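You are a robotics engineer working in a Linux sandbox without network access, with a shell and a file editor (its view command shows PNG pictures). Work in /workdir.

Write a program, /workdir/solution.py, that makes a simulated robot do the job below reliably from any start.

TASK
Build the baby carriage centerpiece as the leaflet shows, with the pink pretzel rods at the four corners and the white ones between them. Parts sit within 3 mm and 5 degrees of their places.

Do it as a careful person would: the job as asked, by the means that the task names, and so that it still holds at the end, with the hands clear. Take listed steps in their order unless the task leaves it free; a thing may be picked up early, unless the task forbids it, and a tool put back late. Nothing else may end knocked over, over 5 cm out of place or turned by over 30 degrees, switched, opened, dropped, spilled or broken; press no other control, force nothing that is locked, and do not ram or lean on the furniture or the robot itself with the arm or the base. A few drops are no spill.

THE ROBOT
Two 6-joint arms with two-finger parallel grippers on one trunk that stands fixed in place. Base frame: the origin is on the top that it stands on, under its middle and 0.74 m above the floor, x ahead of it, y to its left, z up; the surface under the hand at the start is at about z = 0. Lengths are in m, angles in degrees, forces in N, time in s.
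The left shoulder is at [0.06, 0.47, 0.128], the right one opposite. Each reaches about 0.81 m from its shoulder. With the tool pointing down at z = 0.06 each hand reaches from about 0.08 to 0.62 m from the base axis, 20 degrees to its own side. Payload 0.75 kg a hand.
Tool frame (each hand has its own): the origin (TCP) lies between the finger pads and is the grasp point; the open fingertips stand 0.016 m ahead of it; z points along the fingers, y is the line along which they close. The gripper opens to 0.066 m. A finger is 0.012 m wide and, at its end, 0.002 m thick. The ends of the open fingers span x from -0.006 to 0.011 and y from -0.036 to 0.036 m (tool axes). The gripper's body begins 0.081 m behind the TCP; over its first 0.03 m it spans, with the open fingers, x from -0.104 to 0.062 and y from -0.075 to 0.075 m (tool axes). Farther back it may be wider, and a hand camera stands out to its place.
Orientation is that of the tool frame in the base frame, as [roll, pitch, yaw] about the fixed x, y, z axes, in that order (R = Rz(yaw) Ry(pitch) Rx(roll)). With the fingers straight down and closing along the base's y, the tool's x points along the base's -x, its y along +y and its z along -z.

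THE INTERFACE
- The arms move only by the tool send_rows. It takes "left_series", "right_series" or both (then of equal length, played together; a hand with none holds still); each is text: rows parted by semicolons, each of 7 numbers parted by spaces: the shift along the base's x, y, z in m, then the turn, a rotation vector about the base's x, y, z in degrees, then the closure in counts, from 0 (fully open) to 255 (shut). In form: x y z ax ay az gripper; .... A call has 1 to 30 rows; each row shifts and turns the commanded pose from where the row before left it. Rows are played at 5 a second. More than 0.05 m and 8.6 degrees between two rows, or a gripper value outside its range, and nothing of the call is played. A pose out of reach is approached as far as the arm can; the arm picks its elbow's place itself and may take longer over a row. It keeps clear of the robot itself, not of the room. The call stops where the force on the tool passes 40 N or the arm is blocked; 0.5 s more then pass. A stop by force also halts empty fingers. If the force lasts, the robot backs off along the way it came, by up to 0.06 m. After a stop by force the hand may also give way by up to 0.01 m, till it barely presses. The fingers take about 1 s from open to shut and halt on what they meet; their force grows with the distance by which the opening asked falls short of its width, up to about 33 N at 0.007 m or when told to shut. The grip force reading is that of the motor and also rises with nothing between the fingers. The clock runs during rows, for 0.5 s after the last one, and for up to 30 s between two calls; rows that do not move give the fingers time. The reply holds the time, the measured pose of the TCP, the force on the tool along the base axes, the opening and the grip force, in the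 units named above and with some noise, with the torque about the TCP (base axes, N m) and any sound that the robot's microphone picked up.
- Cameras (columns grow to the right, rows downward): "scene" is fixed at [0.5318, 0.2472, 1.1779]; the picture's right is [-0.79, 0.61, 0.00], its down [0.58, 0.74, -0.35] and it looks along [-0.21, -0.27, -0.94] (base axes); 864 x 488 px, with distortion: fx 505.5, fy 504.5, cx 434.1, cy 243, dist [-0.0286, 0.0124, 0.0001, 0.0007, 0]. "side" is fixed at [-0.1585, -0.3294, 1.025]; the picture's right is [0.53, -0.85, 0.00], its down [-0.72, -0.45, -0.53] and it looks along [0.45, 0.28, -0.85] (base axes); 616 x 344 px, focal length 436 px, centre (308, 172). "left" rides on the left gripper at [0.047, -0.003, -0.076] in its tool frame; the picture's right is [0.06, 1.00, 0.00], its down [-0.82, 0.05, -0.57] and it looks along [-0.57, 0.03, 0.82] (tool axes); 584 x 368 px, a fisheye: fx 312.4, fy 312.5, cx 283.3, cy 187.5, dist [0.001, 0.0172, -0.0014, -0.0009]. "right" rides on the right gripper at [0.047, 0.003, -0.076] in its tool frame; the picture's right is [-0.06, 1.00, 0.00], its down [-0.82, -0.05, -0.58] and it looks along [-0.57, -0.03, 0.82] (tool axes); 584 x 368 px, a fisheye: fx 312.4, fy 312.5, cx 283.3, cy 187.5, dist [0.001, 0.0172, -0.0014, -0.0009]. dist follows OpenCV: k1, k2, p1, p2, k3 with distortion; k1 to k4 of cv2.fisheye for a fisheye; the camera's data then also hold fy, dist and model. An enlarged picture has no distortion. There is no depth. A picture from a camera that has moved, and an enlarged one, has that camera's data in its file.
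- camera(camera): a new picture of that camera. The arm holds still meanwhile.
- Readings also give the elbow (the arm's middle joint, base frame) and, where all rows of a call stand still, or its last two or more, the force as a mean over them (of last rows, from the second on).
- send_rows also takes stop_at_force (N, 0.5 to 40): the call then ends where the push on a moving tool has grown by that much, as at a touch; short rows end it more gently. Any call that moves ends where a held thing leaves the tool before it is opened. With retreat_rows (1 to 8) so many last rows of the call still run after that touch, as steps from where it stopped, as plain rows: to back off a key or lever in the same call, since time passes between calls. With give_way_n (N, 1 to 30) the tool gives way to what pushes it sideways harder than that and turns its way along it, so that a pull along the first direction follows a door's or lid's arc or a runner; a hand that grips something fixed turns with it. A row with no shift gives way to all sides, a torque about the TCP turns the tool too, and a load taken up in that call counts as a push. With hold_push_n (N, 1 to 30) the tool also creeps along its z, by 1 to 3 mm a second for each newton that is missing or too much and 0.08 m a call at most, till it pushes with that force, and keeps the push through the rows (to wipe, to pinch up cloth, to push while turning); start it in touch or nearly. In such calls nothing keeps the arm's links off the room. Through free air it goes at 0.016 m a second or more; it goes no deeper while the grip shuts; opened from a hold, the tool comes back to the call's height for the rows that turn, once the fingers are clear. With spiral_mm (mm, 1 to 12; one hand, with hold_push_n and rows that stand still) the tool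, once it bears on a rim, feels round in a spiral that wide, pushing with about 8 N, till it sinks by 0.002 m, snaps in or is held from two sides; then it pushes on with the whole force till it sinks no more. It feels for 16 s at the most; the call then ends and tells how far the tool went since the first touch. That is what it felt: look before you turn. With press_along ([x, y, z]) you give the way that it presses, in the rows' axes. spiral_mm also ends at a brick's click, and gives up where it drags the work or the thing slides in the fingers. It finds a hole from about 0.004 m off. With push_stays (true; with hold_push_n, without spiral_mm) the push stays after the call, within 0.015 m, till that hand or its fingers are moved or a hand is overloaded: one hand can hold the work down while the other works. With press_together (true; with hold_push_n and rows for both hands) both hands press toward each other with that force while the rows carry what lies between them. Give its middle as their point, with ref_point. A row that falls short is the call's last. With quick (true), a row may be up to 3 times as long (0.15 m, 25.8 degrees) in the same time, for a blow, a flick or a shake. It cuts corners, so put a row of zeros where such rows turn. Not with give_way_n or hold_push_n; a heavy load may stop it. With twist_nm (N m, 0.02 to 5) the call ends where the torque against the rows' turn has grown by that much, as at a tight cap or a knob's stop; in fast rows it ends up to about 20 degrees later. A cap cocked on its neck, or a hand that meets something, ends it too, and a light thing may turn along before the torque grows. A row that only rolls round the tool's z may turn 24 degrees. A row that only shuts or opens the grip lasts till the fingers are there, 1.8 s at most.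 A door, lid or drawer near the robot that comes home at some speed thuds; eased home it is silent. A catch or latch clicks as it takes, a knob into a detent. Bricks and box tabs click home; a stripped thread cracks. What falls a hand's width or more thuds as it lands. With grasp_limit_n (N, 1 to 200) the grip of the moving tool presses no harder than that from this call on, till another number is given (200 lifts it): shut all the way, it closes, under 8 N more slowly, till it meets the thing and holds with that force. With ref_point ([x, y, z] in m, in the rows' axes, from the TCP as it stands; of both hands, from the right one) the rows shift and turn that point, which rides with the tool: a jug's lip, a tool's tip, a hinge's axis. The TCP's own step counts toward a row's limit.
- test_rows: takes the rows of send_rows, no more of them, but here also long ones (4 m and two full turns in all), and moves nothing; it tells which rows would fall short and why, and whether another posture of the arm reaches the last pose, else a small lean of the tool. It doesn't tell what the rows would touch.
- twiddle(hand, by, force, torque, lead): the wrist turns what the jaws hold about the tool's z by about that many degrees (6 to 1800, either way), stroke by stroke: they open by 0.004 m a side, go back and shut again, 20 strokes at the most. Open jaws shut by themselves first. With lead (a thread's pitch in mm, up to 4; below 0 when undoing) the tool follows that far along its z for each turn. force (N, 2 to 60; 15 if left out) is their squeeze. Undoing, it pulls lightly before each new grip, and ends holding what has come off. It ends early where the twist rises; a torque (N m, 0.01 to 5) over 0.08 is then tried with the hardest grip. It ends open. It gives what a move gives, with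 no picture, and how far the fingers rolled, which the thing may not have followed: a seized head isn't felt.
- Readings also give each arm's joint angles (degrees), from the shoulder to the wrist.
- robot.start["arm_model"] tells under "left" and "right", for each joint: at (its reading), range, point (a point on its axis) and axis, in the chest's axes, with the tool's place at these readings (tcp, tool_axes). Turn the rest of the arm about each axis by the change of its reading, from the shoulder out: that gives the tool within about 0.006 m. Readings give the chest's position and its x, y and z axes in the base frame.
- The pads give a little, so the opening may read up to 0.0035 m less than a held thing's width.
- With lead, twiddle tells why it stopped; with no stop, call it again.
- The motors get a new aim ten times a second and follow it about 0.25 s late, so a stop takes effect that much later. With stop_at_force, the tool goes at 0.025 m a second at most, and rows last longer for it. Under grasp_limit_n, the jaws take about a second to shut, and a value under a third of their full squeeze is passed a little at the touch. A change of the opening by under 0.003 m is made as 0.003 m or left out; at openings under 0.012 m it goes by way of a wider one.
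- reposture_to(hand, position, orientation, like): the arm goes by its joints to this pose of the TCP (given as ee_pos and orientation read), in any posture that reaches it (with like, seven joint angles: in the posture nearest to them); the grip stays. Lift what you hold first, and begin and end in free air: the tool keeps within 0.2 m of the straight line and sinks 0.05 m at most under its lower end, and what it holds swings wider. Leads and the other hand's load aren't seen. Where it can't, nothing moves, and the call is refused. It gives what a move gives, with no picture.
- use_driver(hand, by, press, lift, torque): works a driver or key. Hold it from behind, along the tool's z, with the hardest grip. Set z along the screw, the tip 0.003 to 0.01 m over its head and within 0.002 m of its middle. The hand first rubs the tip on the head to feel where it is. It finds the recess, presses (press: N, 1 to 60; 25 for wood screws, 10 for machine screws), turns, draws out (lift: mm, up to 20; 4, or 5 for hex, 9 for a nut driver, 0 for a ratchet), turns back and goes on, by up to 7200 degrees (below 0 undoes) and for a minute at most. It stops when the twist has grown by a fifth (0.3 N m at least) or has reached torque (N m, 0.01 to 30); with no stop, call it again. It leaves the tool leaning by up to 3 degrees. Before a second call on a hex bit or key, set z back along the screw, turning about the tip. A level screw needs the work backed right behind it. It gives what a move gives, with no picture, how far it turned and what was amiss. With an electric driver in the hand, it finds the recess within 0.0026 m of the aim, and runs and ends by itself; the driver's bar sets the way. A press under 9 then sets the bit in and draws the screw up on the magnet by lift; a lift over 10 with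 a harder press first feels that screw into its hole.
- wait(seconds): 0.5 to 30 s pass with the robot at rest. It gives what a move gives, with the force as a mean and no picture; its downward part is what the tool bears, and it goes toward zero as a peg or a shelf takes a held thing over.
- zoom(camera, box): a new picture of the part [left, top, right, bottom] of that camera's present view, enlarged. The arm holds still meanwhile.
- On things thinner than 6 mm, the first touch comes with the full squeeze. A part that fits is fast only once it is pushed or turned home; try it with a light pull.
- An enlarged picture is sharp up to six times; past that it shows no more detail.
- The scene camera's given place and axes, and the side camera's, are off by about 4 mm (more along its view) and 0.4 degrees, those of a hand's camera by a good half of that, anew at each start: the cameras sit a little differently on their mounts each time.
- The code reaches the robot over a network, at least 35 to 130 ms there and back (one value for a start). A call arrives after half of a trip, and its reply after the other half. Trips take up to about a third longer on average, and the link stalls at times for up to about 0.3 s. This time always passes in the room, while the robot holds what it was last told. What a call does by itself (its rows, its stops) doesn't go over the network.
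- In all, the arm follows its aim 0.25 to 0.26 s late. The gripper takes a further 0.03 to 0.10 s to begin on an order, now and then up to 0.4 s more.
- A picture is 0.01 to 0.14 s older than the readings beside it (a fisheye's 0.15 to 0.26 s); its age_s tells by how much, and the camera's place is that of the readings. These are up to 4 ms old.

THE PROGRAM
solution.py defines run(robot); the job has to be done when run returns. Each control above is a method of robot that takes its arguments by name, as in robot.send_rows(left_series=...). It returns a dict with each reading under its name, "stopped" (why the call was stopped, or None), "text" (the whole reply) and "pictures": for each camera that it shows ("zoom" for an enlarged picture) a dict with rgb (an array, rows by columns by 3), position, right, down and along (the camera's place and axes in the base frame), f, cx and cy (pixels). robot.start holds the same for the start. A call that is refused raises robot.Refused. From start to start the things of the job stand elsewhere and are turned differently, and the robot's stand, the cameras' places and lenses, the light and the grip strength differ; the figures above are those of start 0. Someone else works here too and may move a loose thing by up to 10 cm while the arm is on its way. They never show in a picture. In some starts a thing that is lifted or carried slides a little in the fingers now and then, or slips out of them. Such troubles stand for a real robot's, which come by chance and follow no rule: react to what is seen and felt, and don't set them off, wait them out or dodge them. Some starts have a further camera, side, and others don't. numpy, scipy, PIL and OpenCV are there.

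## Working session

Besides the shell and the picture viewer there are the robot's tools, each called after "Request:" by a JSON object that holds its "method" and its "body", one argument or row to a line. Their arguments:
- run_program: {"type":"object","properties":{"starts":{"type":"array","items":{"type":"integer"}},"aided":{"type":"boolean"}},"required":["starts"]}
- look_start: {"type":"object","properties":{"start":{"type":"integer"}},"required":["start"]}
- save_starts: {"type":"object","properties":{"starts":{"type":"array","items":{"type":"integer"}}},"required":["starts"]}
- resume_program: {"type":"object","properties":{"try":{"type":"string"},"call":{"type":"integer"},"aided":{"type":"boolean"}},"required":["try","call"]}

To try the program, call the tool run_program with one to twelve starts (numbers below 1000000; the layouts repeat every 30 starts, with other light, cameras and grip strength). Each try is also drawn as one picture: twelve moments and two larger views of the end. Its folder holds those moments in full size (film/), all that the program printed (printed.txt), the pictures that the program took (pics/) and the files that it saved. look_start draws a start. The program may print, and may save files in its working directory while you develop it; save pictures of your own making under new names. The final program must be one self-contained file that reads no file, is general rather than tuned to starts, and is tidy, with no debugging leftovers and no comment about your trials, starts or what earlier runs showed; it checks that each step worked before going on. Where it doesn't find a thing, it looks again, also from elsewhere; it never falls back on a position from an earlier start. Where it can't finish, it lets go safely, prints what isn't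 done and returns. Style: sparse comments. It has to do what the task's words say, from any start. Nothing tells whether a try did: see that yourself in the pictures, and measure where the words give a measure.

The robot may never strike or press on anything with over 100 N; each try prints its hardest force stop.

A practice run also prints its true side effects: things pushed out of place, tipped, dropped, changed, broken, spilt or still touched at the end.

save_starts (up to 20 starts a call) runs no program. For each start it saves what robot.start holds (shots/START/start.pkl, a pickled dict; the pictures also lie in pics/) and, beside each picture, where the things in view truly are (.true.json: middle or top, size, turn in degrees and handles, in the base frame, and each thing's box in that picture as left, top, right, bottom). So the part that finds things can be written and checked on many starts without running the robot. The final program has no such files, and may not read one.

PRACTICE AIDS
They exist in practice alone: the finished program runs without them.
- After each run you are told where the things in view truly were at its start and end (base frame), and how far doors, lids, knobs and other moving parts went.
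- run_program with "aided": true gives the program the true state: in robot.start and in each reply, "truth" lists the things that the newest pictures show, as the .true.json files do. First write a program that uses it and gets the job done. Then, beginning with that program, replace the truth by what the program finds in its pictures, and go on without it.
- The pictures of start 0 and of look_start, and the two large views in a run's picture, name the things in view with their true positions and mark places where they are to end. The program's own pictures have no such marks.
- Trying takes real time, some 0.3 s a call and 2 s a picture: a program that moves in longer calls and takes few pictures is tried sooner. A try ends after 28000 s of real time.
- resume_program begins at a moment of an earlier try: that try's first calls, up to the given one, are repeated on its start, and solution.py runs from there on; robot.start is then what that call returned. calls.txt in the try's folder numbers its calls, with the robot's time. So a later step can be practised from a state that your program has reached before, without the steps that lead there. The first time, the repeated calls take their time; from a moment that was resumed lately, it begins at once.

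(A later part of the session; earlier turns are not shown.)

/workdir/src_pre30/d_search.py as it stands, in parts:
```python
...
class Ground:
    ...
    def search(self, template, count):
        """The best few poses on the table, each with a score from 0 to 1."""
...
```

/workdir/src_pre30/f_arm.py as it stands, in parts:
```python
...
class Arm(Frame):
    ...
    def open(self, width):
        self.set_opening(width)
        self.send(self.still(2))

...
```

Request:
{"method": "run_program", "body": {
  "starts": [50,51,52,53,54,55,56,57,58,59,93,95]
}}

```text
start 50: the program ran to its end; ended at 1802 s after 1009 calls; force stops 0; side effects: none; picture: runs/030_start50/film.png
truly, at the start (base frame, m): carriage chassis middle [0.208, -0.018, 0.056], turned 161.0 degrees; long side panel middle [0.393, 0.257, 0.035], turned -75.0 degrees; short end panel middle [0.33, 0.292, 0.035], turned -75.0 degrees; long side panel middle [0.444, 0.27, 0.035], turned -75.0 degrees; short end panel middle [0.356, 0.195, 0.035], turned -75.0 degrees; carriage wheel middle [0.24, 0.262, 0.035], turned -75.0 degrees; carriage wheel middle [0.263, 0.175, 0.035], turned -75.0 degrees; carriage wheel middle [0.283, 0.274, 0.035], turned -75.0 degrees; carriage wheel middle [0.307, 0.187, 0.035], turned -75.0 degrees; carriage deck middle [0.505, -0.374, 0.026], turned 77.0 degrees; carriage hood middle [0.315, -0.185, 0.03], turned -111.0 degrees; carriage handle middle [0.418, -0.095, 0.005], turned -55.0 degrees; heart sign middle [0.304, -0.354, 0.113], turned -91.0 degrees; pink pretzel rod middle [0.206, -0.322, 0.073], turned -91.0 degrees; white pretzel rod middle [0.25, -0.323, 0.073], turned -91.0 degrees; pink pretzel rod middle [0.249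, -0.363, 0.073], turned -91.0 degrees
truly, at the end (base frame, m): carriage chassis middle [0.262, -0.034, 0.056], turned 7.0 degrees; long side panel middle [0.267, -0.073, 0.072], turned 7.0 degrees; short end panel middle [0.348, -0.023, 0.072], turned 97.0 degrees; long side panel middle [0.257, 0.005, 0.072], turned -173.0 degrees; short end panel middle [0.177, -0.044, 0.072], turned 97.0 degrees; carriage wheel middle [0.213, -0.096, 0.029], turned 7.0 degrees; carriage wheel middle [0.325, -0.082, 0.029], turned 7.0 degrees; carriage wheel middle [0.31, 0.029, 0.029], turned 8.0 degrees; carriage wheel middle [0.199, 0.015, 0.029], turned 7.0 degrees; carriage deck middle [0.262, -0.033, 0.126], turned -172.0 degrees; carriage hood middle [0.329, -0.024, 0.156], turned -172.0 degrees; carriage handle middle [0.159, -0.047, 0.144], turned -172.0 degrees; heart sign middle [0.243, -0.036, 0.211], turned -172.0 degrees; pink pretzel rod middle [0.199, -0.007, 0.171], turned 164.0 degrees; white pretzel rod middle [0.246, -0.069, 0.171], turned -23.0 degrees; pink pretzel rod middle [0.209, -0.075, 0.171], turned -37.0 degrees
The carriage is built.
real 2776s cpu 272s calls 1009

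start 51: the program ran to its end; ended at 1857 s after 1077 calls; force stops 0; side effects: none; picture: runs/030_start51/film.png
truly, at the start (base frame, m): carriage chassis middle [0.3, 0.008, 0.056], turned -83.0 degrees; long side panel middle [0.363, 0.326, 0.035], turned -83.0 degrees; short end panel middle [0.306, 0.369, 0.035], turned -83.0 degrees; long side panel middle [0.415, 0.332, 0.035], turned -83.0 degrees; short end panel middle [0.318, 0.27, 0.035], turned -83.0 degrees; carriage wheel middle [0.212, 0.353, 0.035], turned -83.0 degrees; carriage wheel middle [0.223, 0.264, 0.035], turned -83.0 degrees; carriage wheel middle [0.257, 0.359, 0.035], turned -83.0 degrees; carriage wheel middle [0.268, 0.269, 0.035], turned -83.0 degrees; carriage deck middle [0.453, -0.234, 0.026], turned -107.0 degrees; carriage hood middle [0.278, -0.168, 0.03], turned -71.0 degrees; carriage handle middle [0.172, -0.056, 0.005], turned 96.0 degrees; heart sign middle [0.27, -0.287, 0.113], turned -68.0 degrees; pink pretzel rod middle [0.167, -0.295, 0.073], turned -68.0 degrees; white pretzel rod middle [0.208, -0.279, 0.073], turned -68.0 degrees; pink pretzel rod middle [0.223, -0.316, 0.073], turned -68.0 degrees
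truly, at the end (base frame, m): carriage chassis middle [0.229, -0.031, 0.056], turned -171.0 degrees; long side panel middle [0.223, 0.008, 0.072], turned 9.0 degrees; short end panel middle [0.314, -0.017, 0.072], turned -81.0 degrees; long side panel middle [0.235, -0.069, 0.072], turned -171.0 degrees; short end panel middle [0.144, -0.045, 0.072], turned -81.0 degrees; carriage wheel middle [0.182, -0.096, 0.029], turned -171.0 degrees; carriage wheel middle [0.275, 0.033, 0.029], turned -172.0 degrees; carriage wheel middle [0.293, -0.078, 0.029], turned -171.0 degrees; carriage wheel middle [0.165, 0.016, 0.029], turned 9.0 degrees; carriage deck middle [0.228, -0.03, 0.126], turned 9.0 degrees; carriage hood middle [0.16, -0.041, 0.156], turned 8.0 degrees; carriage handle middle [0.33, -0.014, 0.144], turned 9.0 degrees; heart sign middle [0.248, -0.027, 0.211], turned -171.0 degrees; pink pretzel rod middle [0.291, -0.055, 0.171], turned -36.0 degrees; white pretzel rod middle [0.21, -0.033, 0.171], turned 9.0 degrees; pink pretzel rod middle [0.216, -0.066, 0.171], turned -20.0 degrees
The carriage is built.
real 3052s cpu 339s calls 1077

start 52: the program ran to its end; ended at 1644 s after 1031 calls; force stops 0; side effects: none; picture: runs/030_start52/film.png
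truly, at the start (base frame, m): carriage chassis middle [0.309, 0.033, 0.056], turned -5.0 degrees; long side panel middle [0.418, 0.287, 0.035], turned -82.0 degrees; short end panel middle [0.359, 0.33, 0.035], turned -82.0 degrees; long side panel middle [0.469, 0.294, 0.035], turned -82.0 degrees; short end panel middle [0.373, 0.231, 0.035], turned -82.0 degrees; carriage wheel middle [0.266, 0.313, 0.035], turned -82.0 degrees; carriage wheel middle [0.278, 0.223, 0.035], turned -82.0 degrees; carriage wheel middle [0.311, 0.318, 0.035], turned -82.0 degrees; carriage wheel middle [0.322, 0.229, 0.035], turned -82.0 degrees; carriage deck middle [0.537, -0.232, 0.026], turned -97.0 degrees; carriage hood middle [0.231, -0.104, 0.03], turned -94.0 degrees; carriage handle middle [0.064, -0.26, 0.005], turned 33.0 degrees; heart sign middle [0.352, -0.285, 0.113], turned -90.0 degrees; pink pretzel rod middle [0.253, -0.255, 0.073], turned -90.0 degrees; white pretzel rod middle [0.297, -0.255, 0.073], turned -90.0 degrees; pink pretzel rod middle [0.297, -0.295, 0.073], turned -90.0 degrees
truly, at the end (base frame, m): carriage chassis middle [0.213, -0.022, 0.056], turned -169.0 degrees; long side panel middle [0.22, -0.061, 0.072], turned 11.0 degrees; short end panel middle [0.297, -0.006, 0.072], turned 101.0 degrees; long side panel middle [0.206, 0.016, 0.072], turned -169.0 degrees; short end panel middle [0.128, -0.037, 0.072], turned 100.0 degrees; carriage wheel middle [0.258, 0.043, 0.029], turned 11.0 degrees; carriage wheel middle [0.168, -0.088, 0.029], turned 11.0 degrees; carriage wheel middle [0.148, 0.023, 0.029], turned 11.0 degrees; carriage wheel middle [0.278, -0.067, 0.029], turned -169.0 degrees; carriage deck middle [0.214, -0.021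, 0.126], turned -169.0 degrees; carriage hood middle [0.28, -0.009, 0.156], turned -169.0 degrees; carriage handle middle [0.112, -0.04, 0.144], turned -169.0 degrees; heart sign middle [0.193, -0.025, 0.211], turned -170.0 degrees; pink pretzel rod middle [0.151, 0.001, 0.171], turned 176.0 degrees; white pretzel rod middle [0.2, -0.059, 0.171], turned -34.0 degrees; pink pretzel rod middle [0.163, -0.066, 0.171], turned -124.0 degrees
The carriage is built.
real 2797s cpu 297s calls 1031

start 53: the program ran to its end; ended at 1568 s after 963 calls; force stops 0; side effects: none; picture: runs/030_start53/film.png
truly, at the start (base frame, m): carriage chassis middle [0.238, 0.012, 0.056], turned -66.0 degrees; long side panel middle [0.316, 0.323, 0.035], turned -80.0 degrees; short end panel middle [0.256, 0.363, 0.035], turned -80.0 degrees; long side panel middle [0.367, 0.332, 0.035], turned -80.0 degrees; short end panel middle [0.274, 0.264, 0.035], turned -80.0 degrees; carriage wheel middle [0.163, 0.341, 0.035], turned -80.0 degrees; carriage wheel middle [0.18, 0.252, 0.035], turned -80.0 degrees; carriage wheel middle [0.207, 0.349, 0.035], turned -80.0 degrees; carriage wheel middle [0.224, 0.26, 0.035], turned -80.0 degrees; carriage deck middle [0.506, -0.231, 0.026], turned -119.0 degrees; carriage hood middle [0.357, -0.173, 0.03], turned -109.0 degrees; carriage handle middle [0.269, -0.179, 0.005], turned 177.0 degrees; heart sign middle [0.29, -0.314, 0.113], turned -81.0 degrees; pink pretzel rod middle [0.188, -0.301, 0.073], turned -81.0 degrees; white pretzel rod middle [0.231, -0.294, 0.073], turned -81.0 degrees; pink pretzel rod middle [0.238, -0.333, 0.073], turned -81.0 degrees
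truly, at the end (base frame, m): carriage chassis middle [0.244, 0.0, 0.056], turned 7.0 degrees; long side panel middle [0.249, -0.039, 0.072], turned -173.0 degrees; short end panel middle [0.159, -0.01, 0.072], turned 97.0 degrees; long side panel middle [0.24, 0.039, 0.072], turned 7.0 degrees; short end panel middle [0.33, 0.01, 0.072], turned 97.0 degrees; carriage wheel middle [0.182, 0.048, 0.029], turned 7.0 degrees; carriage wheel middle [0.196, -0.063, 0.029], turned 8.0 degrees; carriage wheel middle [0.293, 0.063, 0.029], turned 7.0 degrees; carriage wheel middle [0.307, -0.051, 0.029], turned -173.0 degrees; carriage deck middle [0.245, 0.0, 0.126], turned -172.0 degrees; carriage hood middle [0.313, 0.01, 0.156], turned -172.0 degrees; carriage handle middle [0.142, -0.013, 0.144], turned -172.0 degrees; heart sign middle [0.223, -0.002, 0.211], turned -172.0 degrees; pink pretzel rod middle [0.267, -0.032, 0.171], turned 143.0 degrees; white pretzel rod middle [0.229, -0.037, 0.171], turned 23.0 degrees; pink pretzel rod middle [0.192, -0.041, 0.171], turned -37.0 degrees
The carriage is built.
real 2519s cpu 220s calls 963

start 54: the program ran to its end; ended at 1674 s after 961 calls; force stops 0; side effects: none; picture: runs/030_start54/film.png
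truly, at the start (base frame, m): carriage chassis middle [0.327, -0.009, 0.056], turned 18.0 degrees; long side panel middle [0.442, 0.308, 0.035], turned -89.0 degrees; short end panel middle [0.389, 0.356, 0.035], turned -89.0 degrees; long side panel middle [0.494, 0.309, 0.035], turned -89.0 degrees; short end panel middle [0.392, 0.257, 0.035], turned -89.0 degrees; carriage wheel middle [0.294, 0.349, 0.035], turned -89.0 degrees; carriage wheel middle [0.296, 0.259, 0.035], turned -89.0 degrees; carriage wheel middle [0.339, 0.35, 0.035], turned -89.0 degrees; carriage wheel middle [0.341, 0.26, 0.035], turned -89.0 degrees; carriage deck middle [0.634, -0.329, 0.026], turned 129.0 degrees; carriage hood middle [0.416, -0.255, 0.03], turned -106.0 degrees; carriage handle middle [0.127, -0.228, 0.005], turned 49.0 degrees; heart sign middle [0.331, -0.395, 0.113], turned -106.0 degrees; pink pretzel rod middle [0.245, -0.338, 0.073], turned -106.0 degrees; white pretzel rod middle [0.288, -0.351, 0.073], turned -106.0 degrees; pink pretzel rod middle [0.276, -0.389, 0.073], turned -106.0 degrees
truly, at the end (base frame, m): carriage chassis middle [0.226, -0.032, 0.056], turned 11.0 degrees; long side panel middle [0.218, 0.006, 0.072], turned 11.0 degrees; short end panel middle [0.311, -0.016, 0.072], turned -79.0 degrees; long side panel middle [0.234, -0.071, 0.072], turned -169.0 degrees; short end panel middle [0.142, -0.048, 0.072], turned -79.0 degrees; carriage wheel middle [0.16, 0.012, 0.029], turned 11.0 degrees; carriage wheel middle [0.181, -0.099, 0.029], turned 11.0 degrees; carriage wheel middle [0.27, 0.034, 0.029], turned 11.0 degrees; carriage wheel middle [0.291, -0.077, 0.029], turned 11.0 degrees; carriage deck middle [0.225, -0.033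, 0.126], turned -170.0 degrees; carriage hood middle [0.292, -0.02, 0.156], turned -170.0 degrees; carriage handle middle [0.124, -0.052, 0.144], turned -170.0 degrees; heart sign middle [0.206, -0.036, 0.211], turned -170.0 degrees; pink pretzel rod middle [0.162, -0.009, 0.171], turned 175.0 degrees; white pretzel rod middle [0.212, -0.069, 0.171], turned -49.0 degrees; pink pretzel rod middle [0.175, -0.076, 0.171], turned -19.0 degrees
The carriage is built.
real 2727s cpu 266s calls 961

start 55: the program ran to its end; ended at 1525 s after 911 calls; force stops 0; side effects: none; picture: runs/030_start55/film.png
truly, at the start (base frame, m): carriage chassis middle [0.242, -0.022, 0.056], turned 82.0 degrees; long side panel middle [0.393, 0.31, 0.035], turned -74.0 degrees; short end panel middle [0.33, 0.345, 0.035], turned -74.0 degrees; long side panel middle [0.443, 0.324, 0.035], turned -74.0 degrees; short end panel middle [0.356, 0.248, 0.035], turned -74.0 degrees; carriage wheel middle [0.239, 0.314, 0.035], turned -74.0 degrees; carriage wheel middle [0.264, 0.228, 0.035], turned -74.0 degrees; carriage wheel middle [0.283, 0.326, 0.035], turned -74.0 degrees; carriage wheel middle [0.307, 0.24, 0.035], turned -74.0 degrees; carriage deck middle [0.569, -0.368, 0.026], turned -9.0 degrees; carriage hood middle [0.3, -0.189, 0.03], turned -72.0 degrees; carriage handle middle [0.08, -0.273, 0.005], turned -1.0 degrees; heart sign middle [0.369, -0.321, 0.113], turned -87.0 degrees; pink pretzel rod middle [0.269, -0.297, 0.073], turned -87.0 degrees; white pretzel rod middle [0.313, -0.294, 0.073], turned -87.0 degrees; pink pretzel rod middle [0.315, -0.334, 0.073], turned -87.0 degrees
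truly, at the end (base frame, m): carriage chassis middle [0.258, -0.031, 0.056], turned -137.0 degrees; long side panel middle [0.284, -0.059, 0.072], turned -137.0 degrees; short end panel middle [0.195, -0.089, 0.072], turned 133.0 degrees; long side panel middle [0.231, -0.002, 0.072], turned 43.0 degrees; short end panel middle [0.321, 0.027, 0.072], turned 133.0 degrees; carriage wheel middle [0.179, -0.028, 0.029], turned 43.0 degrees; carriage wheel middle [0.255, -0.11, 0.029], turned 43.0 degrees; carriage wheel middle [0.261, 0.048, 0.029], turned -137.0 degrees; carriage wheel middle [0.338, -0.035, 0.029], turned -138.0 degrees; carriage deck middle [0.257, -0.031, 0.126], turned -137.0 degrees; carriage hood middle [0.307, 0.016, 0.156], turned -137.0 degrees; carriage handle middle [0.182, -0.102, 0.144], turned -137.0 degrees; heart sign middle [0.243, -0.045, 0.211], turned -137.0 degrees; pink pretzel rod middle [0.191, -0.046, 0.171], turned -88.0 degrees; white pretzel rod middle [0.266, -0.069, 0.171], turned -17.0 degrees; pink pretzel rod middle [0.239, -0.096, 0.171], turned 13.0 degrees
The carriage is built.
real 2501s cpu 232s calls 911

start 56: the program ran to its end; ended at 1739 s after 1111 calls; force stops 0; side effects: none; picture: runs/030_start56/film.png
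truly, at the start (base frame, m): carriage chassis middle [0.161, -0.064, 0.056], turned -85.0 degrees; long side panel middle [0.31, 0.185, 0.035], turned -97.0 degrees; short end panel middle [0.265, 0.241, 0.035], turned -97.0 degrees; long side panel middle [0.362, 0.178, 0.035], turned -97.0 degrees; short end panel middle [0.252, 0.142, 0.035], turned -97.0 degrees; carriage wheel middle [0.17, 0.248, 0.035], turned -97.0 degrees; carriage wheel middle [0.159, 0.159, 0.035], turned -97.0 degrees; carriage wheel middle [0.215, 0.242, 0.035], turned -97.0 degrees; carriage wheel middle [0.203, 0.153, 0.035], turned -97.0 degrees; carriage deck middle [0.493, -0.384, 0.026], turned 144.0 degrees; carriage hood middle [0.326, -0.152, 0.03], turned -102.0 degrees; carriage handle middle [0.427, -0.175, 0.005], turned 106.0 degrees; heart sign middle [0.332, -0.316, 0.113], turned -94.0 degrees; pink pretzel rod middle [0.235, -0.279, 0.073], turned -94.0 degrees; white pretzel rod middle [0.279, -0.282, 0.073], turned -94.0 degrees; pink pretzel rod middle [0.276, -0.322, 0.073], turned -94.0 degrees
truly, at the end (base frame, m): carriage chassis middle [0.174, -0.093, 0.056], turned 4.0 degrees; long side panel middle [0.175, -0.131, 0.072], turned 4.0 degrees; short end panel middle [0.088, -0.098, 0.072], turned 93.0 degrees; long side panel middle [0.171, -0.054, 0.072], turned 3.0 degrees; short end panel middle [0.259, -0.087, 0.072], turned 94.0 degrees; carriage wheel middle [0.114, -0.04, 0.029], turned -178.0 degrees; carriage wheel middle [0.233, -0.145, 0.029], turned -176.0 degrees; carriage wheel middle [0.226, -0.032, 0.029], turned -176.0 degrees; carriage wheel middle [0.121, -0.152, 0.029], turned 4.0 degrees; carriage deck middle [0.173, -0.093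, 0.126], turned -177.0 degrees; carriage hood middle [0.24, -0.089, 0.156], turned -176.0 degrees; carriage handle middle [0.07, -0.098, 0.144], turned -177.0 degrees; heart sign middle [0.153, -0.094, 0.211], turned -176.0 degrees; pink pretzel rod middle [0.113, -0.061, 0.171], turned 168.0 degrees; white pretzel rod middle [0.191, -0.092, 0.171], turned -56.0 degrees; pink pretzel rod middle [0.193, -0.125, 0.171], turned 33.0 degrees
The carriage is built.
real 2876s cpu 262s calls 1111

start 57: the program ran to its end; ended at 1733 s after 1038 calls; force stops 0; side effects: none; picture: runs/030_start57/film.png
truly, at the start (base frame, m): carriage chassis middle [0.316, -0.032, 0.056], turned -175.0 degrees; long side panel middle [0.428, 0.207, 0.035], turned -101.0 degrees; short end panel middle [0.387, 0.266, 0.035], turned -101.0 degrees; long side panel middle [0.479, 0.197, 0.035], turned -101.0 degrees; short end panel middle [0.368, 0.167, 0.035], turned -101.0 degrees; carriage wheel middle [0.292, 0.279, 0.035], turned -101.0 degrees; carriage wheel middle [0.275, 0.19, 0.035], turned -101.0 degrees; carriage wheel middle [0.337, 0.27, 0.035], turned -101.0 degrees; carriage wheel middle [0.32, 0.182, 0.035], turned -101.0 degrees; carriage deck middle [0.498, -0.353, 0.026], turned -33.0 degrees; carriage hood middle [0.352, -0.185, 0.03], turned -80.0 degrees; carriage handle middle [0.318, -0.497, 0.005], turned -10.0 degrees; heart sign middle [0.311, -0.33, 0.113], turned -94.0 degrees; pink pretzel rod middle [0.215, -0.293, 0.073], turned -94.0 degrees; white pretzel rod middle [0.259, -0.296, 0.073], turned -94.0 degrees; pink pretzel rod middle [0.256, -0.336, 0.073], turned -94.0 degrees
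truly, at the end (base frame, m): carriage chassis middle [0.256, -0.029, 0.056], turned 44.0 degrees; long side panel middle [0.283, -0.057, 0.072], turned 44.0 degrees; short end panel middle [0.194, -0.088, 0.072], turned 134.0 degrees; long side panel middle [0.23, 0.0, 0.072], turned 44.0 degrees; short end panel middle [0.318, 0.031, 0.072], turned 134.0 degrees; carriage wheel middle [0.257, 0.05, 0.029], turned 44.0 degrees; carriage wheel middle [0.255, -0.108, 0.029], turned 44.0 degrees; carriage wheel middle [0.177, -0.027, 0.029], turned -136.0 degrees; carriage wheel middle [0.336, -0.031, 0.029], turned -137.0 degrees; carriage deck middle [0.256, -0.029, 0.126], turned -136.0 degrees; carriage hood middle [0.305, 0.019, 0.156], turned -136.0 degrees; carriage handle middle [0.182, -0.101, 0.144], turned -136.0 degrees; heart sign middle [0.242, -0.044, 0.211], turned -134.0 degrees; pink pretzel rod middle [0.19, -0.045, 0.171], turned -144.0 degrees; white pretzel rod middle [0.266, -0.066, 0.171], turned -15.0 degrees; pink pretzel rod middle [0.238, -0.094, 0.171], turned 8.0 degrees
The carriage is built.
real 2810s cpu 247s calls 1038

start 58: the program ran to its end; ended at 1703 s after 1010 calls; force stops 0; side effects: none; picture: runs/030_start58/film.png
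truly, at the start (base frame, m): carriage chassis middle [0.176, 0.053, 0.056], turned -96.0 degrees; long side panel middle [0.35, 0.314, 0.035], turned -76.0 degrees; short end panel middle [0.287, 0.35, 0.035], turned -76.0 degrees; long side panel middle [0.4, 0.327, 0.035], turned -76.0 degrees; short end panel middle [0.312, 0.253, 0.035], turned -76.0 degrees; carriage wheel middle [0.196, 0.321, 0.035], turned -76.0 degrees; carriage wheel middle [0.218, 0.234, 0.035], turned -76.0 degrees; carriage wheel middle [0.24, 0.332, 0.035], turned -76.0 degrees; carriage wheel middle [0.262, 0.245, 0.035], turned -76.0 degrees; carriage deck middle [0.574, -0.29, 0.026], turned -159.0 degrees; carriage hood middle [0.323, -0.135, 0.03], turned -98.0 degrees; carriage handle middle [0.369, -0.027, 0.005], turned 95.0 degrees; heart sign middle [0.175, -0.163, 0.113], turned -85.0 degrees; pink pretzel rod middle [0.074, -0.142, 0.073], turned -85.0 degrees; white pretzel rod middle [0.118, -0.138, 0.073], turned -85.0 degrees; pink pretzel rod middle [0.122, -0.178, 0.073], turned -85.0 degrees
truly, at the end (base frame, m): carriage chassis middle [0.198, 0.011, 0.056], turned -130.0 degrees; long side panel middle [0.228, -0.014, 0.072], turned -130.0 degrees; short end panel middle [0.254, 0.076, 0.072], turned -40.0 degrees; long side panel middle [0.168, 0.036, 0.072], turned -130.0 degrees; short end panel middle [0.142, -0.054, 0.072], turned -41.0 degrees; carriage wheel middle [0.118, 0.006, 0.029], turned -132.0 degrees; carriage wheel middle [0.277, 0.017, 0.029], turned 49.0 degrees; carriage wheel middle [0.204, -0.068, 0.029], turned -130.0 degrees; carriage wheel middle [0.191, 0.09, 0.029], turned 50.0 degrees; carriage deck middle [0.198, 0.011,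 0.126], turned -131.0 degrees; carriage hood middle [0.243, 0.063, 0.156], turned -134.0 degrees; carriage handle middle [0.13, -0.067, 0.144], turned -131.0 degrees; heart sign middle [0.185, -0.003, 0.211], turned -131.0 degrees; pink pretzel rod middle [0.134, -0.01, 0.171], turned 4.0 degrees; white pretzel rod middle [0.21, 0.026, 0.171], turned 4.0 degrees; pink pretzel rod middle [0.235, 0.002, 0.171], turned 109.0 degrees
The carriage is built.
real 2834s cpu 280s calls 1010

start 59: the program ran to its end; ended at 1954 s after 1219 calls; force stops 0; side effects: none; picture: runs/030_start59/film.png
truly, at the start (base frame, m): carriage chassis middle [0.333, -0.027, 0.056], turned 129.0 degrees; long side panel middle [0.284, 0.25, 0.035], turned -101.0 degrees; short end panel middle [0.242, 0.309, 0.035], turned -101.0 degrees; long side panel middle [0.335, 0.24, 0.035], turned -101.0 degrees; short end panel middle [0.223, 0.211, 0.035], turned -101.0 degrees; carriage wheel middle [0.148, 0.322, 0.035], turned -101.0 degrees; carriage wheel middle [0.131, 0.233, 0.035], turned -101.0 degrees; carriage wheel middle [0.192, 0.313, 0.035], turned -101.0 degrees; carriage wheel middle [0.175, 0.225, 0.035], turned -101.0 degrees; carriage deck middle [0.558, -0.359, 0.026], turned 1.0 degrees; carriage hood middle [0.345, -0.215, 0.03], turned -58.0 degrees; carriage handle middle [0.558, -0.244, 0.005], turned 67.0 degrees; heart sign middle [0.355, -0.377, 0.113], turned -83.0 degrees; pink pretzel rod middle [0.254, -0.36, 0.073], turned -83.0 degrees; white pretzel rod middle [0.298, -0.354, 0.073], turned -83.0 degrees; pink pretzel rod middle [0.302, -0.394, 0.073], turned -83.0 degrees
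truly, at the end (base frame, m): carriage chassis middle [0.263, -0.034, 0.056], turned -135.0 degrees; long side panel middle [0.29, -0.062, 0.072], turned 45.0 degrees; short end panel middle [0.202, -0.094, 0.072], turned 135.0 degrees; long side panel middle [0.236, -0.006, 0.072], turned 45.0 degrees; short end panel middle [0.324, 0.026, 0.072], turned 135.0 degrees; carriage wheel middle [0.263, 0.045, 0.029], turned 45.0 degrees; carriage wheel middle [0.263, -0.114, 0.029], turned 45.0 degrees; carriage wheel middle [0.184, -0.034, 0.029], turned 44.0 degrees; carriage wheel middle [0.343, -0.035, 0.029], turned 45.0 degrees; carriage deck middle [0.263, -0.034, 0.126], turned -135.0 degrees; carriage hood middle [0.311, 0.015, 0.156], turned -134.0 degrees; carriage handle middle [0.191, -0.108, 0.144], turned -135.0 degrees; heart sign middle [0.249, -0.048, 0.211], turned 45.0 degrees; pink pretzel rod middle [0.198, -0.051, 0.171], turned -90.0 degrees; white pretzel rod middle [0.273, -0.072, 0.171], turned -15.0 degrees; pink pretzel rod middle [0.248, -0.099, 0.171], turned 0.0 degrees
The carriage is built.
real 3136s cpu 296s calls 1219

start 93: the program ran to its end; ended at 1690 s after 1006 calls; force stops 0; side effects: none; picture: runs/030_start93/film.png
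truly, at the start (base frame, m): carriage chassis middle [0.316, -0.039, 0.056], turned 140.0 degrees; long side panel middle [0.296, 0.247, 0.035], turned -77.0 degrees; short end panel middle [0.234, 0.284, 0.035], turned -77.0 degrees; long side panel middle [0.347, 0.258, 0.035], turned -77.0 degrees; short end panel middle [0.257, 0.186, 0.035], turned -77.0 degrees; carriage wheel middle [0.143, 0.257, 0.035], turned -77.0 degrees; carriage wheel middle [0.163, 0.17, 0.035], turned -77.0 degrees; carriage wheel middle [0.186, 0.268, 0.035], turned -77.0 degrees; carriage wheel middle [0.207, 0.18, 0.035], turned -77.0 degrees; carriage deck middle [0.497, -0.265, 0.026], turned -163.0 degrees; carriage hood middle [0.319, -0.233, 0.03], turned -94.0 degrees; carriage handle middle [0.412, -0.447, 0.005], turned 35.0 degrees; heart sign middle [0.302, -0.341, 0.113], turned -90.0 degrees; pink pretzel rod middle [0.203, -0.311, 0.073], turned -90.0 degrees; white pretzel rod middle [0.247, -0.311, 0.073], turned -90.0 degrees; pink pretzel rod middle [0.247, -0.351, 0.073], turned -90.0 degrees
truly, at the end (base frame, m): carriage chassis middle [0.179, -0.031, 0.056], turned 26.0 degrees; long side panel middle [0.196, -0.066, 0.072], turned 26.0 degrees; short end panel middle [0.101, -0.069, 0.072], turned 116.0 degrees; long side panel middle [0.162, 0.004, 0.072], turned 26.0 degrees; short end panel middle [0.256, 0.007, 0.072], turned 116.0 degrees; carriage wheel middle [0.153, -0.107, 0.029], turned 26.0 degrees; carriage wheel middle [0.254, -0.058, 0.029], turned 26.0 degrees; carriage wheel middle [0.204, 0.044, 0.029], turned 26.0 degrees; carriage wheel middle [0.103, -0.005, 0.029], turned 26.0 degrees; carriage deck middle [0.178, -0.031,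 0.126], turned -154.0 degrees; carriage hood middle [0.239, -0.001, 0.156], turned -154.0 degrees; carriage handle middle [0.085, -0.076, 0.144], turned -154.0 degrees; heart sign middle [0.16, -0.039, 0.211], turned -154.0 degrees; pink pretzel rod middle [0.11, -0.025, 0.171], turned 176.0 degrees; white pretzel rod middle [0.174, -0.069, 0.171], turned -48.0 degrees; pink pretzel rod middle [0.14, -0.087, 0.171], turned -3.0 degrees
The carriage is built.
real 2655s cpu 254s calls 1006

start 95: the program ran to its end; ended at 1751 s after 1059 calls; force stops 0; side effects: none; picture: runs/030_start95/film.png
truly, at the start (base frame, m): carriage chassis middle [0.359, 0.054, 0.056], turned 97.0 degrees; long side panel middle [0.4, 0.315, 0.035], turned -114.0 degrees; short end panel middle [0.373, 0.382, 0.035], turned -114.0 degrees; long side panel middle [0.447, 0.294, 0.035], turned -114.0 degrees; short end panel middle [0.332, 0.291, 0.035], turned -114.0 degrees; carriage wheel middle [0.284, 0.416, 0.035], turned -114.0 degrees; carriage wheel middle [0.247, 0.334, 0.035], turned -114.0 degrees; carriage wheel middle [0.325, 0.398, 0.035], turned -114.0 degrees; carriage wheel middle [0.288, 0.316, 0.035], turned -114.0 degrees; carriage deck middle [0.53, -0.302, 0.026], turned 179.0 degrees; carriage hood middle [0.296, -0.129, 0.03], turned -125.0 degrees; carriage handle middle [0.122, -0.175, 0.005], turned -27.0 degrees; heart sign middle [0.34, -0.281, 0.113], turned -92.0 degrees; pink pretzel rod middle [0.243, -0.247, 0.073], turned -92.0 degrees; white pretzel rod middle [0.287, -0.249, 0.073], turned -92.0 degrees; pink pretzel rod middle [0.285, -0.289, 0.073], turned -92.0 degrees
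truly, at the end (base frame, m): carriage chassis middle [0.177, -0.013, 0.056], turned -156.0 degrees; long side panel middle [0.193, -0.048, 0.072], turned 24.0 degrees; short end panel middle [0.099, -0.048, 0.072], turned 113.0 degrees; long side panel middle [0.162, 0.023, 0.072], turned 24.0 degrees; short end panel middle [0.255, 0.022, 0.072], turned 114.0 degrees; carriage wheel middle [0.205, 0.061, 0.029], turned 23.0 degrees; carriage wheel middle [0.103, 0.017, 0.029], turned 24.0 degrees; carriage wheel middle [0.149, -0.087, 0.029], turned -156.0 degrees; carriage wheel middle [0.251, -0.042, 0.029], turned -156.0 degrees; carriage deck middle [0.177, -0.013, 0.126], turned -156.0 degrees; carriage hood middle [0.238, 0.015, 0.156], turned -156.0 degrees; carriage handle middle [0.082, -0.055, 0.144], turned -156.0 degrees; heart sign middle [0.159, -0.021, 0.211], turned -156.0 degrees; pink pretzel rod middle [0.138, -0.067, 0.171], turned 175.0 degrees; white pretzel rod middle [0.172, -0.051, 0.171], turned -21.0 degrees; pink pretzel rod middle [0.11, -0.005, 0.171], turned 9.0 degrees
The carriage is built.
real 2850s cpu 281s calls 1059
```

```bash
cd /workdir; ls runs/030_start50 | head -20; for r in runs/030_*; do echo "$(basename $r) nudges $(grep -c nudge $r/trace.txt) touch $(grep -c 'touch up' $r/trace.txt) | $(grep -E 'TROUBLE|STOPPED|sidestep' $r/trace.txt | cut -d' ' -f1,3- | cut -c1-70 | tr '\n' ';')"; done; echo; grep -h "way back" runs/030_*/trace.txt | ./py -c "
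import sys,re,numpy as np
n=0
for l in sys.stdin:
    v=np.array(re.search(r'\[(.*)\]',l).group(1).split(),float);n+=1
    if len(v)!=7 or v.argmin()!=3 or v[3]>2: print(l.strip())
print(n)"
```

```text
calls.txt
film
film.png
log.pkl
pics
printed.txt
solution.py
trace.txt
030_start50 nudges 0 touch 2 | 
030_start51 nudges 0 touch 3 | 
030_start52 nudges 0 touch 0 | 
030_start53 nudges 0 touch 0 | 
030_start54 nudges 1 touch 0 | 
030_start55 nudges 0 touch 0 | 
030_start56 nudges 2 touch 1 | 325 TROUBLE the left arm is held up;331 TROUBLE the left arm is held up;
030_start57 nudges 2 touch 1 | 
030_start58 nudges 0 touch 0 | 
030_start59 nudges 4 touch 1 | 
030_start93 nudges 1 touch 0 | 
030_start95 nudges 0 touch 1 | 565 TROUBLE the hood is not where it was;

371 624s way back [ 2.46  1.19  0.41 -1.    0.41  2.46]
369 619s way back [ 2.46  1.19  0.41 -1.    0.41  2.46]
400 643s way back [ 2.46  1.19  0.41 -1.    0.41  2.46]
494 749s way back [ 2.46  1.19  0.41 -1.    0.41  2.46]
303
```

View /workdir/runs/030_start58/film.png

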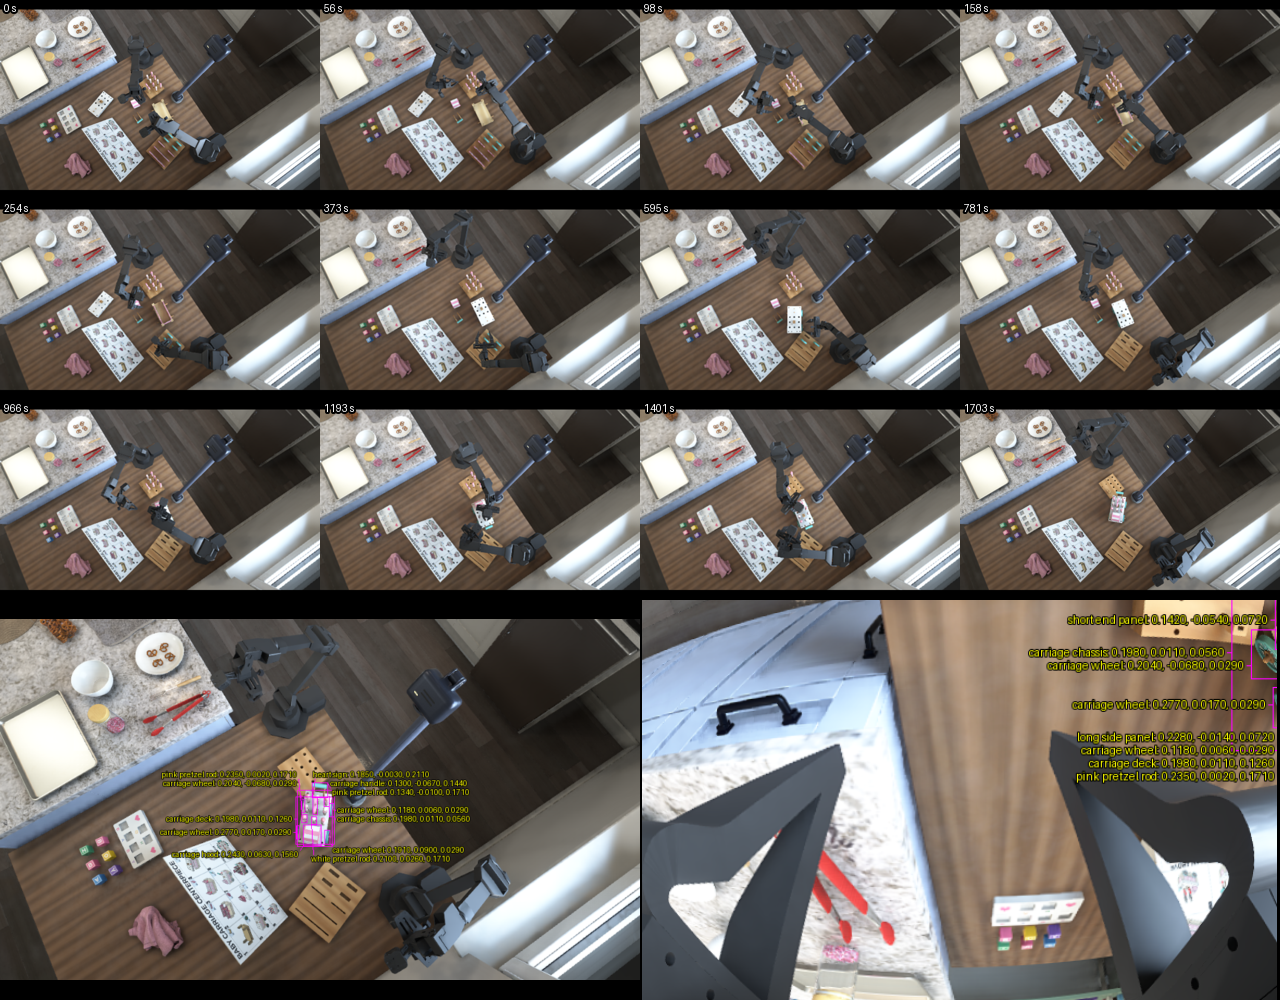

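```bash
cd /workdir && cat > tmp/chk.py <<'EOF'
"""true end poses (mm, deg) against the seats. line: start | chassis x y yaw | 4 wheels xy | deck x y yaw | hood x y yaw | handle xy | sign x y yaw | rods c x y ..."""
import sys,numpy as np
def R(a):a=np.radians(a);return np.array([[np.cos(a),-np.sin(a)],[np.sin(a),np.cos(a)]])
for l in open(sys.argv[1]):
    p=[s.split() for s in l.split('|')];f=lambda s:np.array(s,float)
    c,w,d,h,ha,s=map(f,p[1:7]);w=w.reshape(4,2)
    # chassis yaw refined by the wheels' x (axles are fixed)
    a=min(np.arange(c[2]-.5,c[2]+.51,.1),key=lambda a:((np.abs((w-c[:2])@R(a))[:,0]-56)**2).sum())
    we=np.linalg.norm(np.abs((w-c[:2])@R(a))-56,axis=1)
    D=lambda v:(v[:2]-d[:2])@R(d[2]);o=[]
    for i in range(0,len(p[7]),3):
        v=D(f(p[7][i+1:i+3]));seats=[(x,y) for x in(-18,58) for y in(-34,34)] if p[7][i]=='p' else [(20,34),(20,-34),(-18,0),(58,0)]
        o.append(min(np.linalg.norm(v-q) for q in seats))
    print(p[0][0],'wheels',we.round(1),'deck %.1f'%np.linalg.norm(d[:2]-c[:2]),'hood %.1f %d°'%(np.linalg.norm(D(h)-(-68,0)),(h[2]-d[2]+180)%360-180),
          'handle %.1f'%np.linalg.norm(D(ha)-(102.6,0)),'sign %.1f %d°'%(np.linalg.norm(D(s)-(20,0)),(s[2]-d[2]+90)%180-90),'rods',np.round(o,1))
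EOF
cat > tmp/r30.txt <<'EOF'
50|262 -34 7|213 -96 325 -82 310 29 199 15|262 -33 -172|329 -24 -172|159 -47|243 -36 -172|p 199 -7 w 246 -69 p 209 -75
51|229 -31 -171|182 -96 275 33 293 -78 165 16|228 -30 9|160 -41 8|330 -14|248 -27 -171|p 291 -55 w 210 -33 p 216 -66
52|213 -22 -169|258 43 168 -88 148 23 278 -67|214 -21 -169|280 -9 -169|112 -40|193 -25 -170|p 151 1 w 200 -59 p 163 -66
53|244 0 7|182 48 196 -63 293 63 307 -51|245 0 -172|313 10 -172|142 -13|223 -2 -172|p 267 -32 w 229 -37 p 192 -41
54|226 -32 11|160 12 181 -99 270 34 291 -77|225 -33 -170|292 -20 -170|124 -52|206 -36 -170|p 162 -9 w 212 -69 p 175 -76
55|258 -31 -137|179 -28 255 -110 261 48 338 -35|257 -31 -137|307 16 -137|182 -102|243 -45 -137|p 191 -46 w 266 -69 p 239 -96
56|174 -93 4|114 -40 233 -145 226 -32 121 -152|173 -93 -177|240 -89 -176|70 -98|153 -94 -176|p 113 -61 w 191 -92 p 193 -125
57|256 -29 44|257 50 255 -108 177 -27 336 -31|256 -29 -136|305 19 -136|182 -101|242 -44 -134|p 190 -45 w 266 -66 p 238 -94
58|198 11 -130|118 6 277 17 204 -68 191 90|198 11 -131|243 63 -134|130 -67|185 -3 -131|p 134 -10 w 210 26 p 235 2
59|263 -34 -135|263 45 263 -114 184 -34 343 -35|263 -34 -135|311 15 -134|191 -108|249 -48 45|p 198 -51 w 273 -72 p 248 -99
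93|179 -31 26|153 -107 254 -58 204 44 103 -5|178 -31 -154|239 -1 -154|85 -76|160 -39 -154|p 110 -25 w 174 -69 p 140 -87
95|177 -13 -156|205 61 103 17 149 -87 251 -42|177 -13 -156|238 15 -156|82 -55|159 -21 -156|p 138 -67 w 172 -51 p 110 -5
EOF
./py tmp/chk.py tmp/r30.txt; grep -B12 -A8 TROUBLE runs/030_start56/trace.txt | cut -c1-170 | head -50
```

```text
50 wheels [1.  0.4 0.4 0.7] deck 1.0 hood 0.6 0° handle 1.4 sign 0.8 0° rods [0.9 1.  0.4]
51 wheels [1.1 0.7 0.3 0.3] deck 1.4 hood 0.9 -1° handle 0.7 sign 0.3 0° rods [0.6 0.3 0.6]
52 wheels [0.3 0.7 0.3 0.3] deck 1.4 hood 1.2 0° handle 1.4 sign 1.4 -1° rods [0.5 1.2 0.8]
53 wheels [0.8 0.8 0.6 2.4] deck 1.0 hood 0.9 0° handle 1.9 sign 2.3 0° rods [1.  1.1 0.8]
54 wheels [0.9 1.6 0.9 0.6] deck 1.4 hood 1.2 0° handle 1.2 sign 0.8 0° rods [0.6 1.2 1.3]
55 wheels [0.1 0.1 0.1 1.3] deck 1.0 hood 0.7 0° handle 1.0 sign 0.7 0° rods [0.5 0.7 1.4]
56 wheels [0.9 0.6 1.6 0.7] deck 1.0 hood 1.0 1° handle 0.7 sign 0.1 1° rods [1.1 0.1 1. ]
57 wheels [0.3 0.3 0.8 1.1] deck 0.0 hood 0.8 0° handle 0.8 sign 1.2 2° rods [0.7 1.6 0.3]
58 wheels [1.6 0.2 0.2 0.8] deck 0.0 hood 0.8 -3° handle 0.9 sign 1.1 0° rods [0.5 1.4 0.5]
59 wheels [0.3 0.9 0.3 1.1] deck 0.0 hood 0.9 1° handle 1.6 sign 0.2 0° rods [0.1 0.2 2. ]
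93 wheels [1.1 1.3 0.7 1.1] deck 1.0 hood 0.2 0° handle 0.8 sign 0.8 0° rods [1.3 1.6 0.8]
95 wheels [0.4 1.6 0.4 0.6] deck 0.0 hood 1.2 0° handle 1.3 sign 0.3 0° rods [0.7 1.3 0.6]
298 462s watch [0.74 0.61] [0.78 0.76] [12.9   0.58] 0.18 [-0.18 -0.39  0.36]
298 462s peck 0 [0. 0. 0.] -9.1
301 464s watch [0.75 0.66] [0.59 0.8 ] [1.01 0.62] 0.12 [-0.8  -0.44 -0.37]
302 466s way back [22.5   8.63  0.41 -1.    0.41  1.19  9.95]
304 469s inspect wheel True [-0.16 -0.1  -0.26  0.53  0.17 -1.24] 0.31 1.34 doubt 0.35
304 469s plan wheel left 1.19 [-56. -56.  30.] tilt 35.0
308 476s close in wheel 0.75 [  0.73   0.89 -43.72   0.01   0.07   0.44]
310 478s close in wheel 0.76 [ -0.59   0.2  -21.17  -0.1    0.02   0.02]
316 487s gripped wheel 54.0 [ 0.04 -1.04  0.07  0.17  0.03 -0.05]
317 490s lifted 54.0
317 490s vantage right [-0.13 -0.23  0.18] hidden 0.0 score 0.99
322 503s watch [0.69 0.62] [0.66 0.76] [36.59  9.98] 0.19 [ 0.24 -1.15 -0.2 ]
325 509s TROUBLE the left arm is held up
325 509s plan wheel left 1.37 [-56. -56.  30.] tilt 35.69
325 509s vantage right [-0.13 -0.23  0.19] hidden 0.0 score -0.2
328 515s watch [0.67 0.58] [0.62 0.74] [33.89  8.41] 0.16 [ 1.16 -0.47 -0.65]
331 521s TROUBLE the left arm is held up
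331 521s plan wheel left 1.39 [-56. -56.  30.] tilt 35.66
331 521s vantage right [-0.13 -0.23  0.19] hidden 0.0 score -0.2
334 526s watch [0.67 0.58] [0.69 0.74] [34.81  7.55] 0.16 [ 0.54 -0.52 -0.31]
338 531s watch [0.67 0.57] [0.84 0.74] [29.92  0.31] 0.12 [-0.29 -0.11 -0.17]
342 534s watch [0.64 0.59] [0.75 0.72] [24.27  2.6 ] 0.1 [-0.06  0.02  0.57]
346 538s watch [0.68 0.56] [0.79 0.72] [25.25  2.02] 0.1 [-0.17  0.06  0.3 ]
349 540s watch [0.66 0.57] [0.81 0.72] [25.12  2.01] 0.09 [ 0.02 -0.08  0.19]
352 544s watch [0.77 0.58] [0.83 0.72] [20.32  1.16] 0.12 [0.16 0.02 3.26]
```

```bash
cd /workdir && cat tmp/calls.py | head -20; ./py tmp/calls.py 030_start56 318 338 | cut -c1-260
```

```text
from rv import *
run,a,b=sys.argv[1],int(sys.argv[2]),int(sys.argv[3]);L=load(run)
for e in L:
    if e[0]=='call' and a<=e[1]<=b:
        r=e[4]
        if e[2]=='send_rows':
            s='left' if 'left_series' in e[3] else 'right';t=r['text'];i=t.find('out of reach')
            print(e[1],s,len(e[3][s+'_series'].split(';')),r[s+'_ee_pos'],r[s+'_orientation'],r[s+'_wrist_force'],r[s+'_gripper_width'],r[s+'_joint angles'],r['stopped'] or '',t[i:i+170] if i>=0 else '')
        elif e[2]=='reposture_to': print(e[1],e[2])
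    if e[0]=='move' and a<=e[1]<=b:
        side,before,goal,q=e[2][:4];print('    miss mm',((fk(side,q)[:3,3]-fk(side,goal)[:3,3])/MM).round(1),'joints',((q-goal)/DEG).round(1))
318 right 30 [0.1525, -0.0884, 0.1863] [-176.7, 38.3, -118.7] [-0.1, 0.6, 6.2] 0.0656 [85.3, -12.3, 0.0, 120.1, -27.6, 41.1, 41.1]  
319 right 4 [0.1459, -0.0854, 0.1833] [-176.6, 38.4, -117.3] [0.1, -1.7, -1.4] 0.0656 [86.2, -12.0, 0.0, 120.2, -27.8, 40.4, 41.0]  
    miss mm [-0.2 -1.7  0.3] joints [ 0.  -0.3  0.2  0.1  0.1 -0.2]
320 left 20 [0.2153, 0.0736, 0.0528] [178.6, 37.5, 149.4] [-0.1, -7.2, 5.5] 0.054 [81.9, 11.4, 0.0, 120.1, -54.1, 37.2, 93.0]  
    miss mm [ 0.2 -5.6  9.2] joints [-0.1 -0.9 -0.5  0.3 -0.2  0.3]
323 left 5 [0.2196, 0.0692, 0.0486] [177.9, 37.9, 148.0] [-1.3, -1.6, 1.5] 0.054 [81.4, 12.6, 0.0, 119.6, -55.6, 36.4, 93.0]  
    miss mm [-3.6 -4.8  5.4] joints [-0.5 -0.6 -0.1  0.4 -0.4  0.1]
324 left 5 [0.2196, 0.0694, 0.0485] [177.8, 37.8, 147.8] [-1.9, -0.5, 1.5] 0.054 [81.4, 12.6, 0.0, 119.6, -55.5, 36.4, 92.7]  
    miss mm [-3.6 -4.6  5.3] joints [-0.5 -0.6 -0.1  0.3 -0.4  0.4]
325 left 6 [0.2142, 0.0716, 0.0501] [177.9, 38.1, 147.8] [1.1, 0.9, -0.5] 0.054 [82.2, 11.9, 0.0, 120.4, -56.0, 36.7, 93.9]  
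    miss mm [ 0.9 -0.9  1.5] joints [ 0.1 -0.1 -0.1  0.2 -0.   0. ]
326 left 24 [0.2173, 0.0722, 0.0513] [177.7, 38.4, 148.0] [1.0, -3.3, 3.2] 0.054 [81.9, 11.9, 0.0, 120.3, -56.4, 37.0, 94.2]  
    miss mm [ 1.3 -5.3  8. ] joints [ 0.  -0.6 -0.5  0.8 -0.2  0.3]
329 left 5 [0.2204, 0.07, 0.0485] [177.8, 37.8, 148.0] [-1.3, -7.6, 5.1] 0.054 [81.2, 12.6, 0.0, 119.6, -55.4, 36.3, 92.6]  
    miss mm [-2.4 -3.9  5.3] joints [-0.4 -0.6 -0.2  0.1 -0.2  0.2]
330 left 5 [0.2206, 0.07, 0.0486] [178.0, 37.8, 148.4] [-1.0, -3.1, 2.8] 0.054 [81.2, 12.6, 0.0, 119.6, -55.5, 36.3, 93.0]  
    miss mm [-2.2 -3.9  5.4] joints [-0.4 -0.6 -0.2  0.2 -0.2 -0.2]
331 left 7 [0.2156, 0.073, 0.0502] [178.2, 38.3, 148.5] [1.5, -3.0, 0.6] 0.054 [82.1, 11.8, 0.0, 120.7, -56.4, 36.7, 94.7]  
    miss mm [ 2.1 -0.5  1.5] joints [ 0.2 -0.1 -0.   0.6 -0.1 -0.3]
332 left 24 [0.2168, 0.0727, 0.0502] [177.9, 38.0, 148.4] [-0.9, -10.9, 6.6] 0.054 [81.9, 12.0, 0.0, 120.3, -55.7, 36.9, 93.8]  
    miss mm [ 1.1 -4.8  6.9] joints [ 0.1 -0.5 -0.6  0.1 -0.   0.4]
335 left 5 [0.2217, 0.0714, 0.0444] [177.5, 37.4, 148.2] [0.1, -2.1, 0.5] 0.054 [81.0, 13.1, 0.0, 119.6, -55.4, 36.3, 92.9]  
    miss mm [-1.2 -2.4  1.3] joints [-0.1  0.  -0.4 -0.4 -0.   0.4]
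336 left 5 [0.2234, 0.0736, 0.0436] [177.3, 37.4, 148.5] [0.8, -3.2, 0.9] 0.054 [80.8, 13.1, 0.0, 119.9, -55.5, 36.5, 93.2]  
    miss mm [ 0.5 -0.2  0.5] joints [ 0.1  0.  -0.2 -0.3  0.1  0.1]
```

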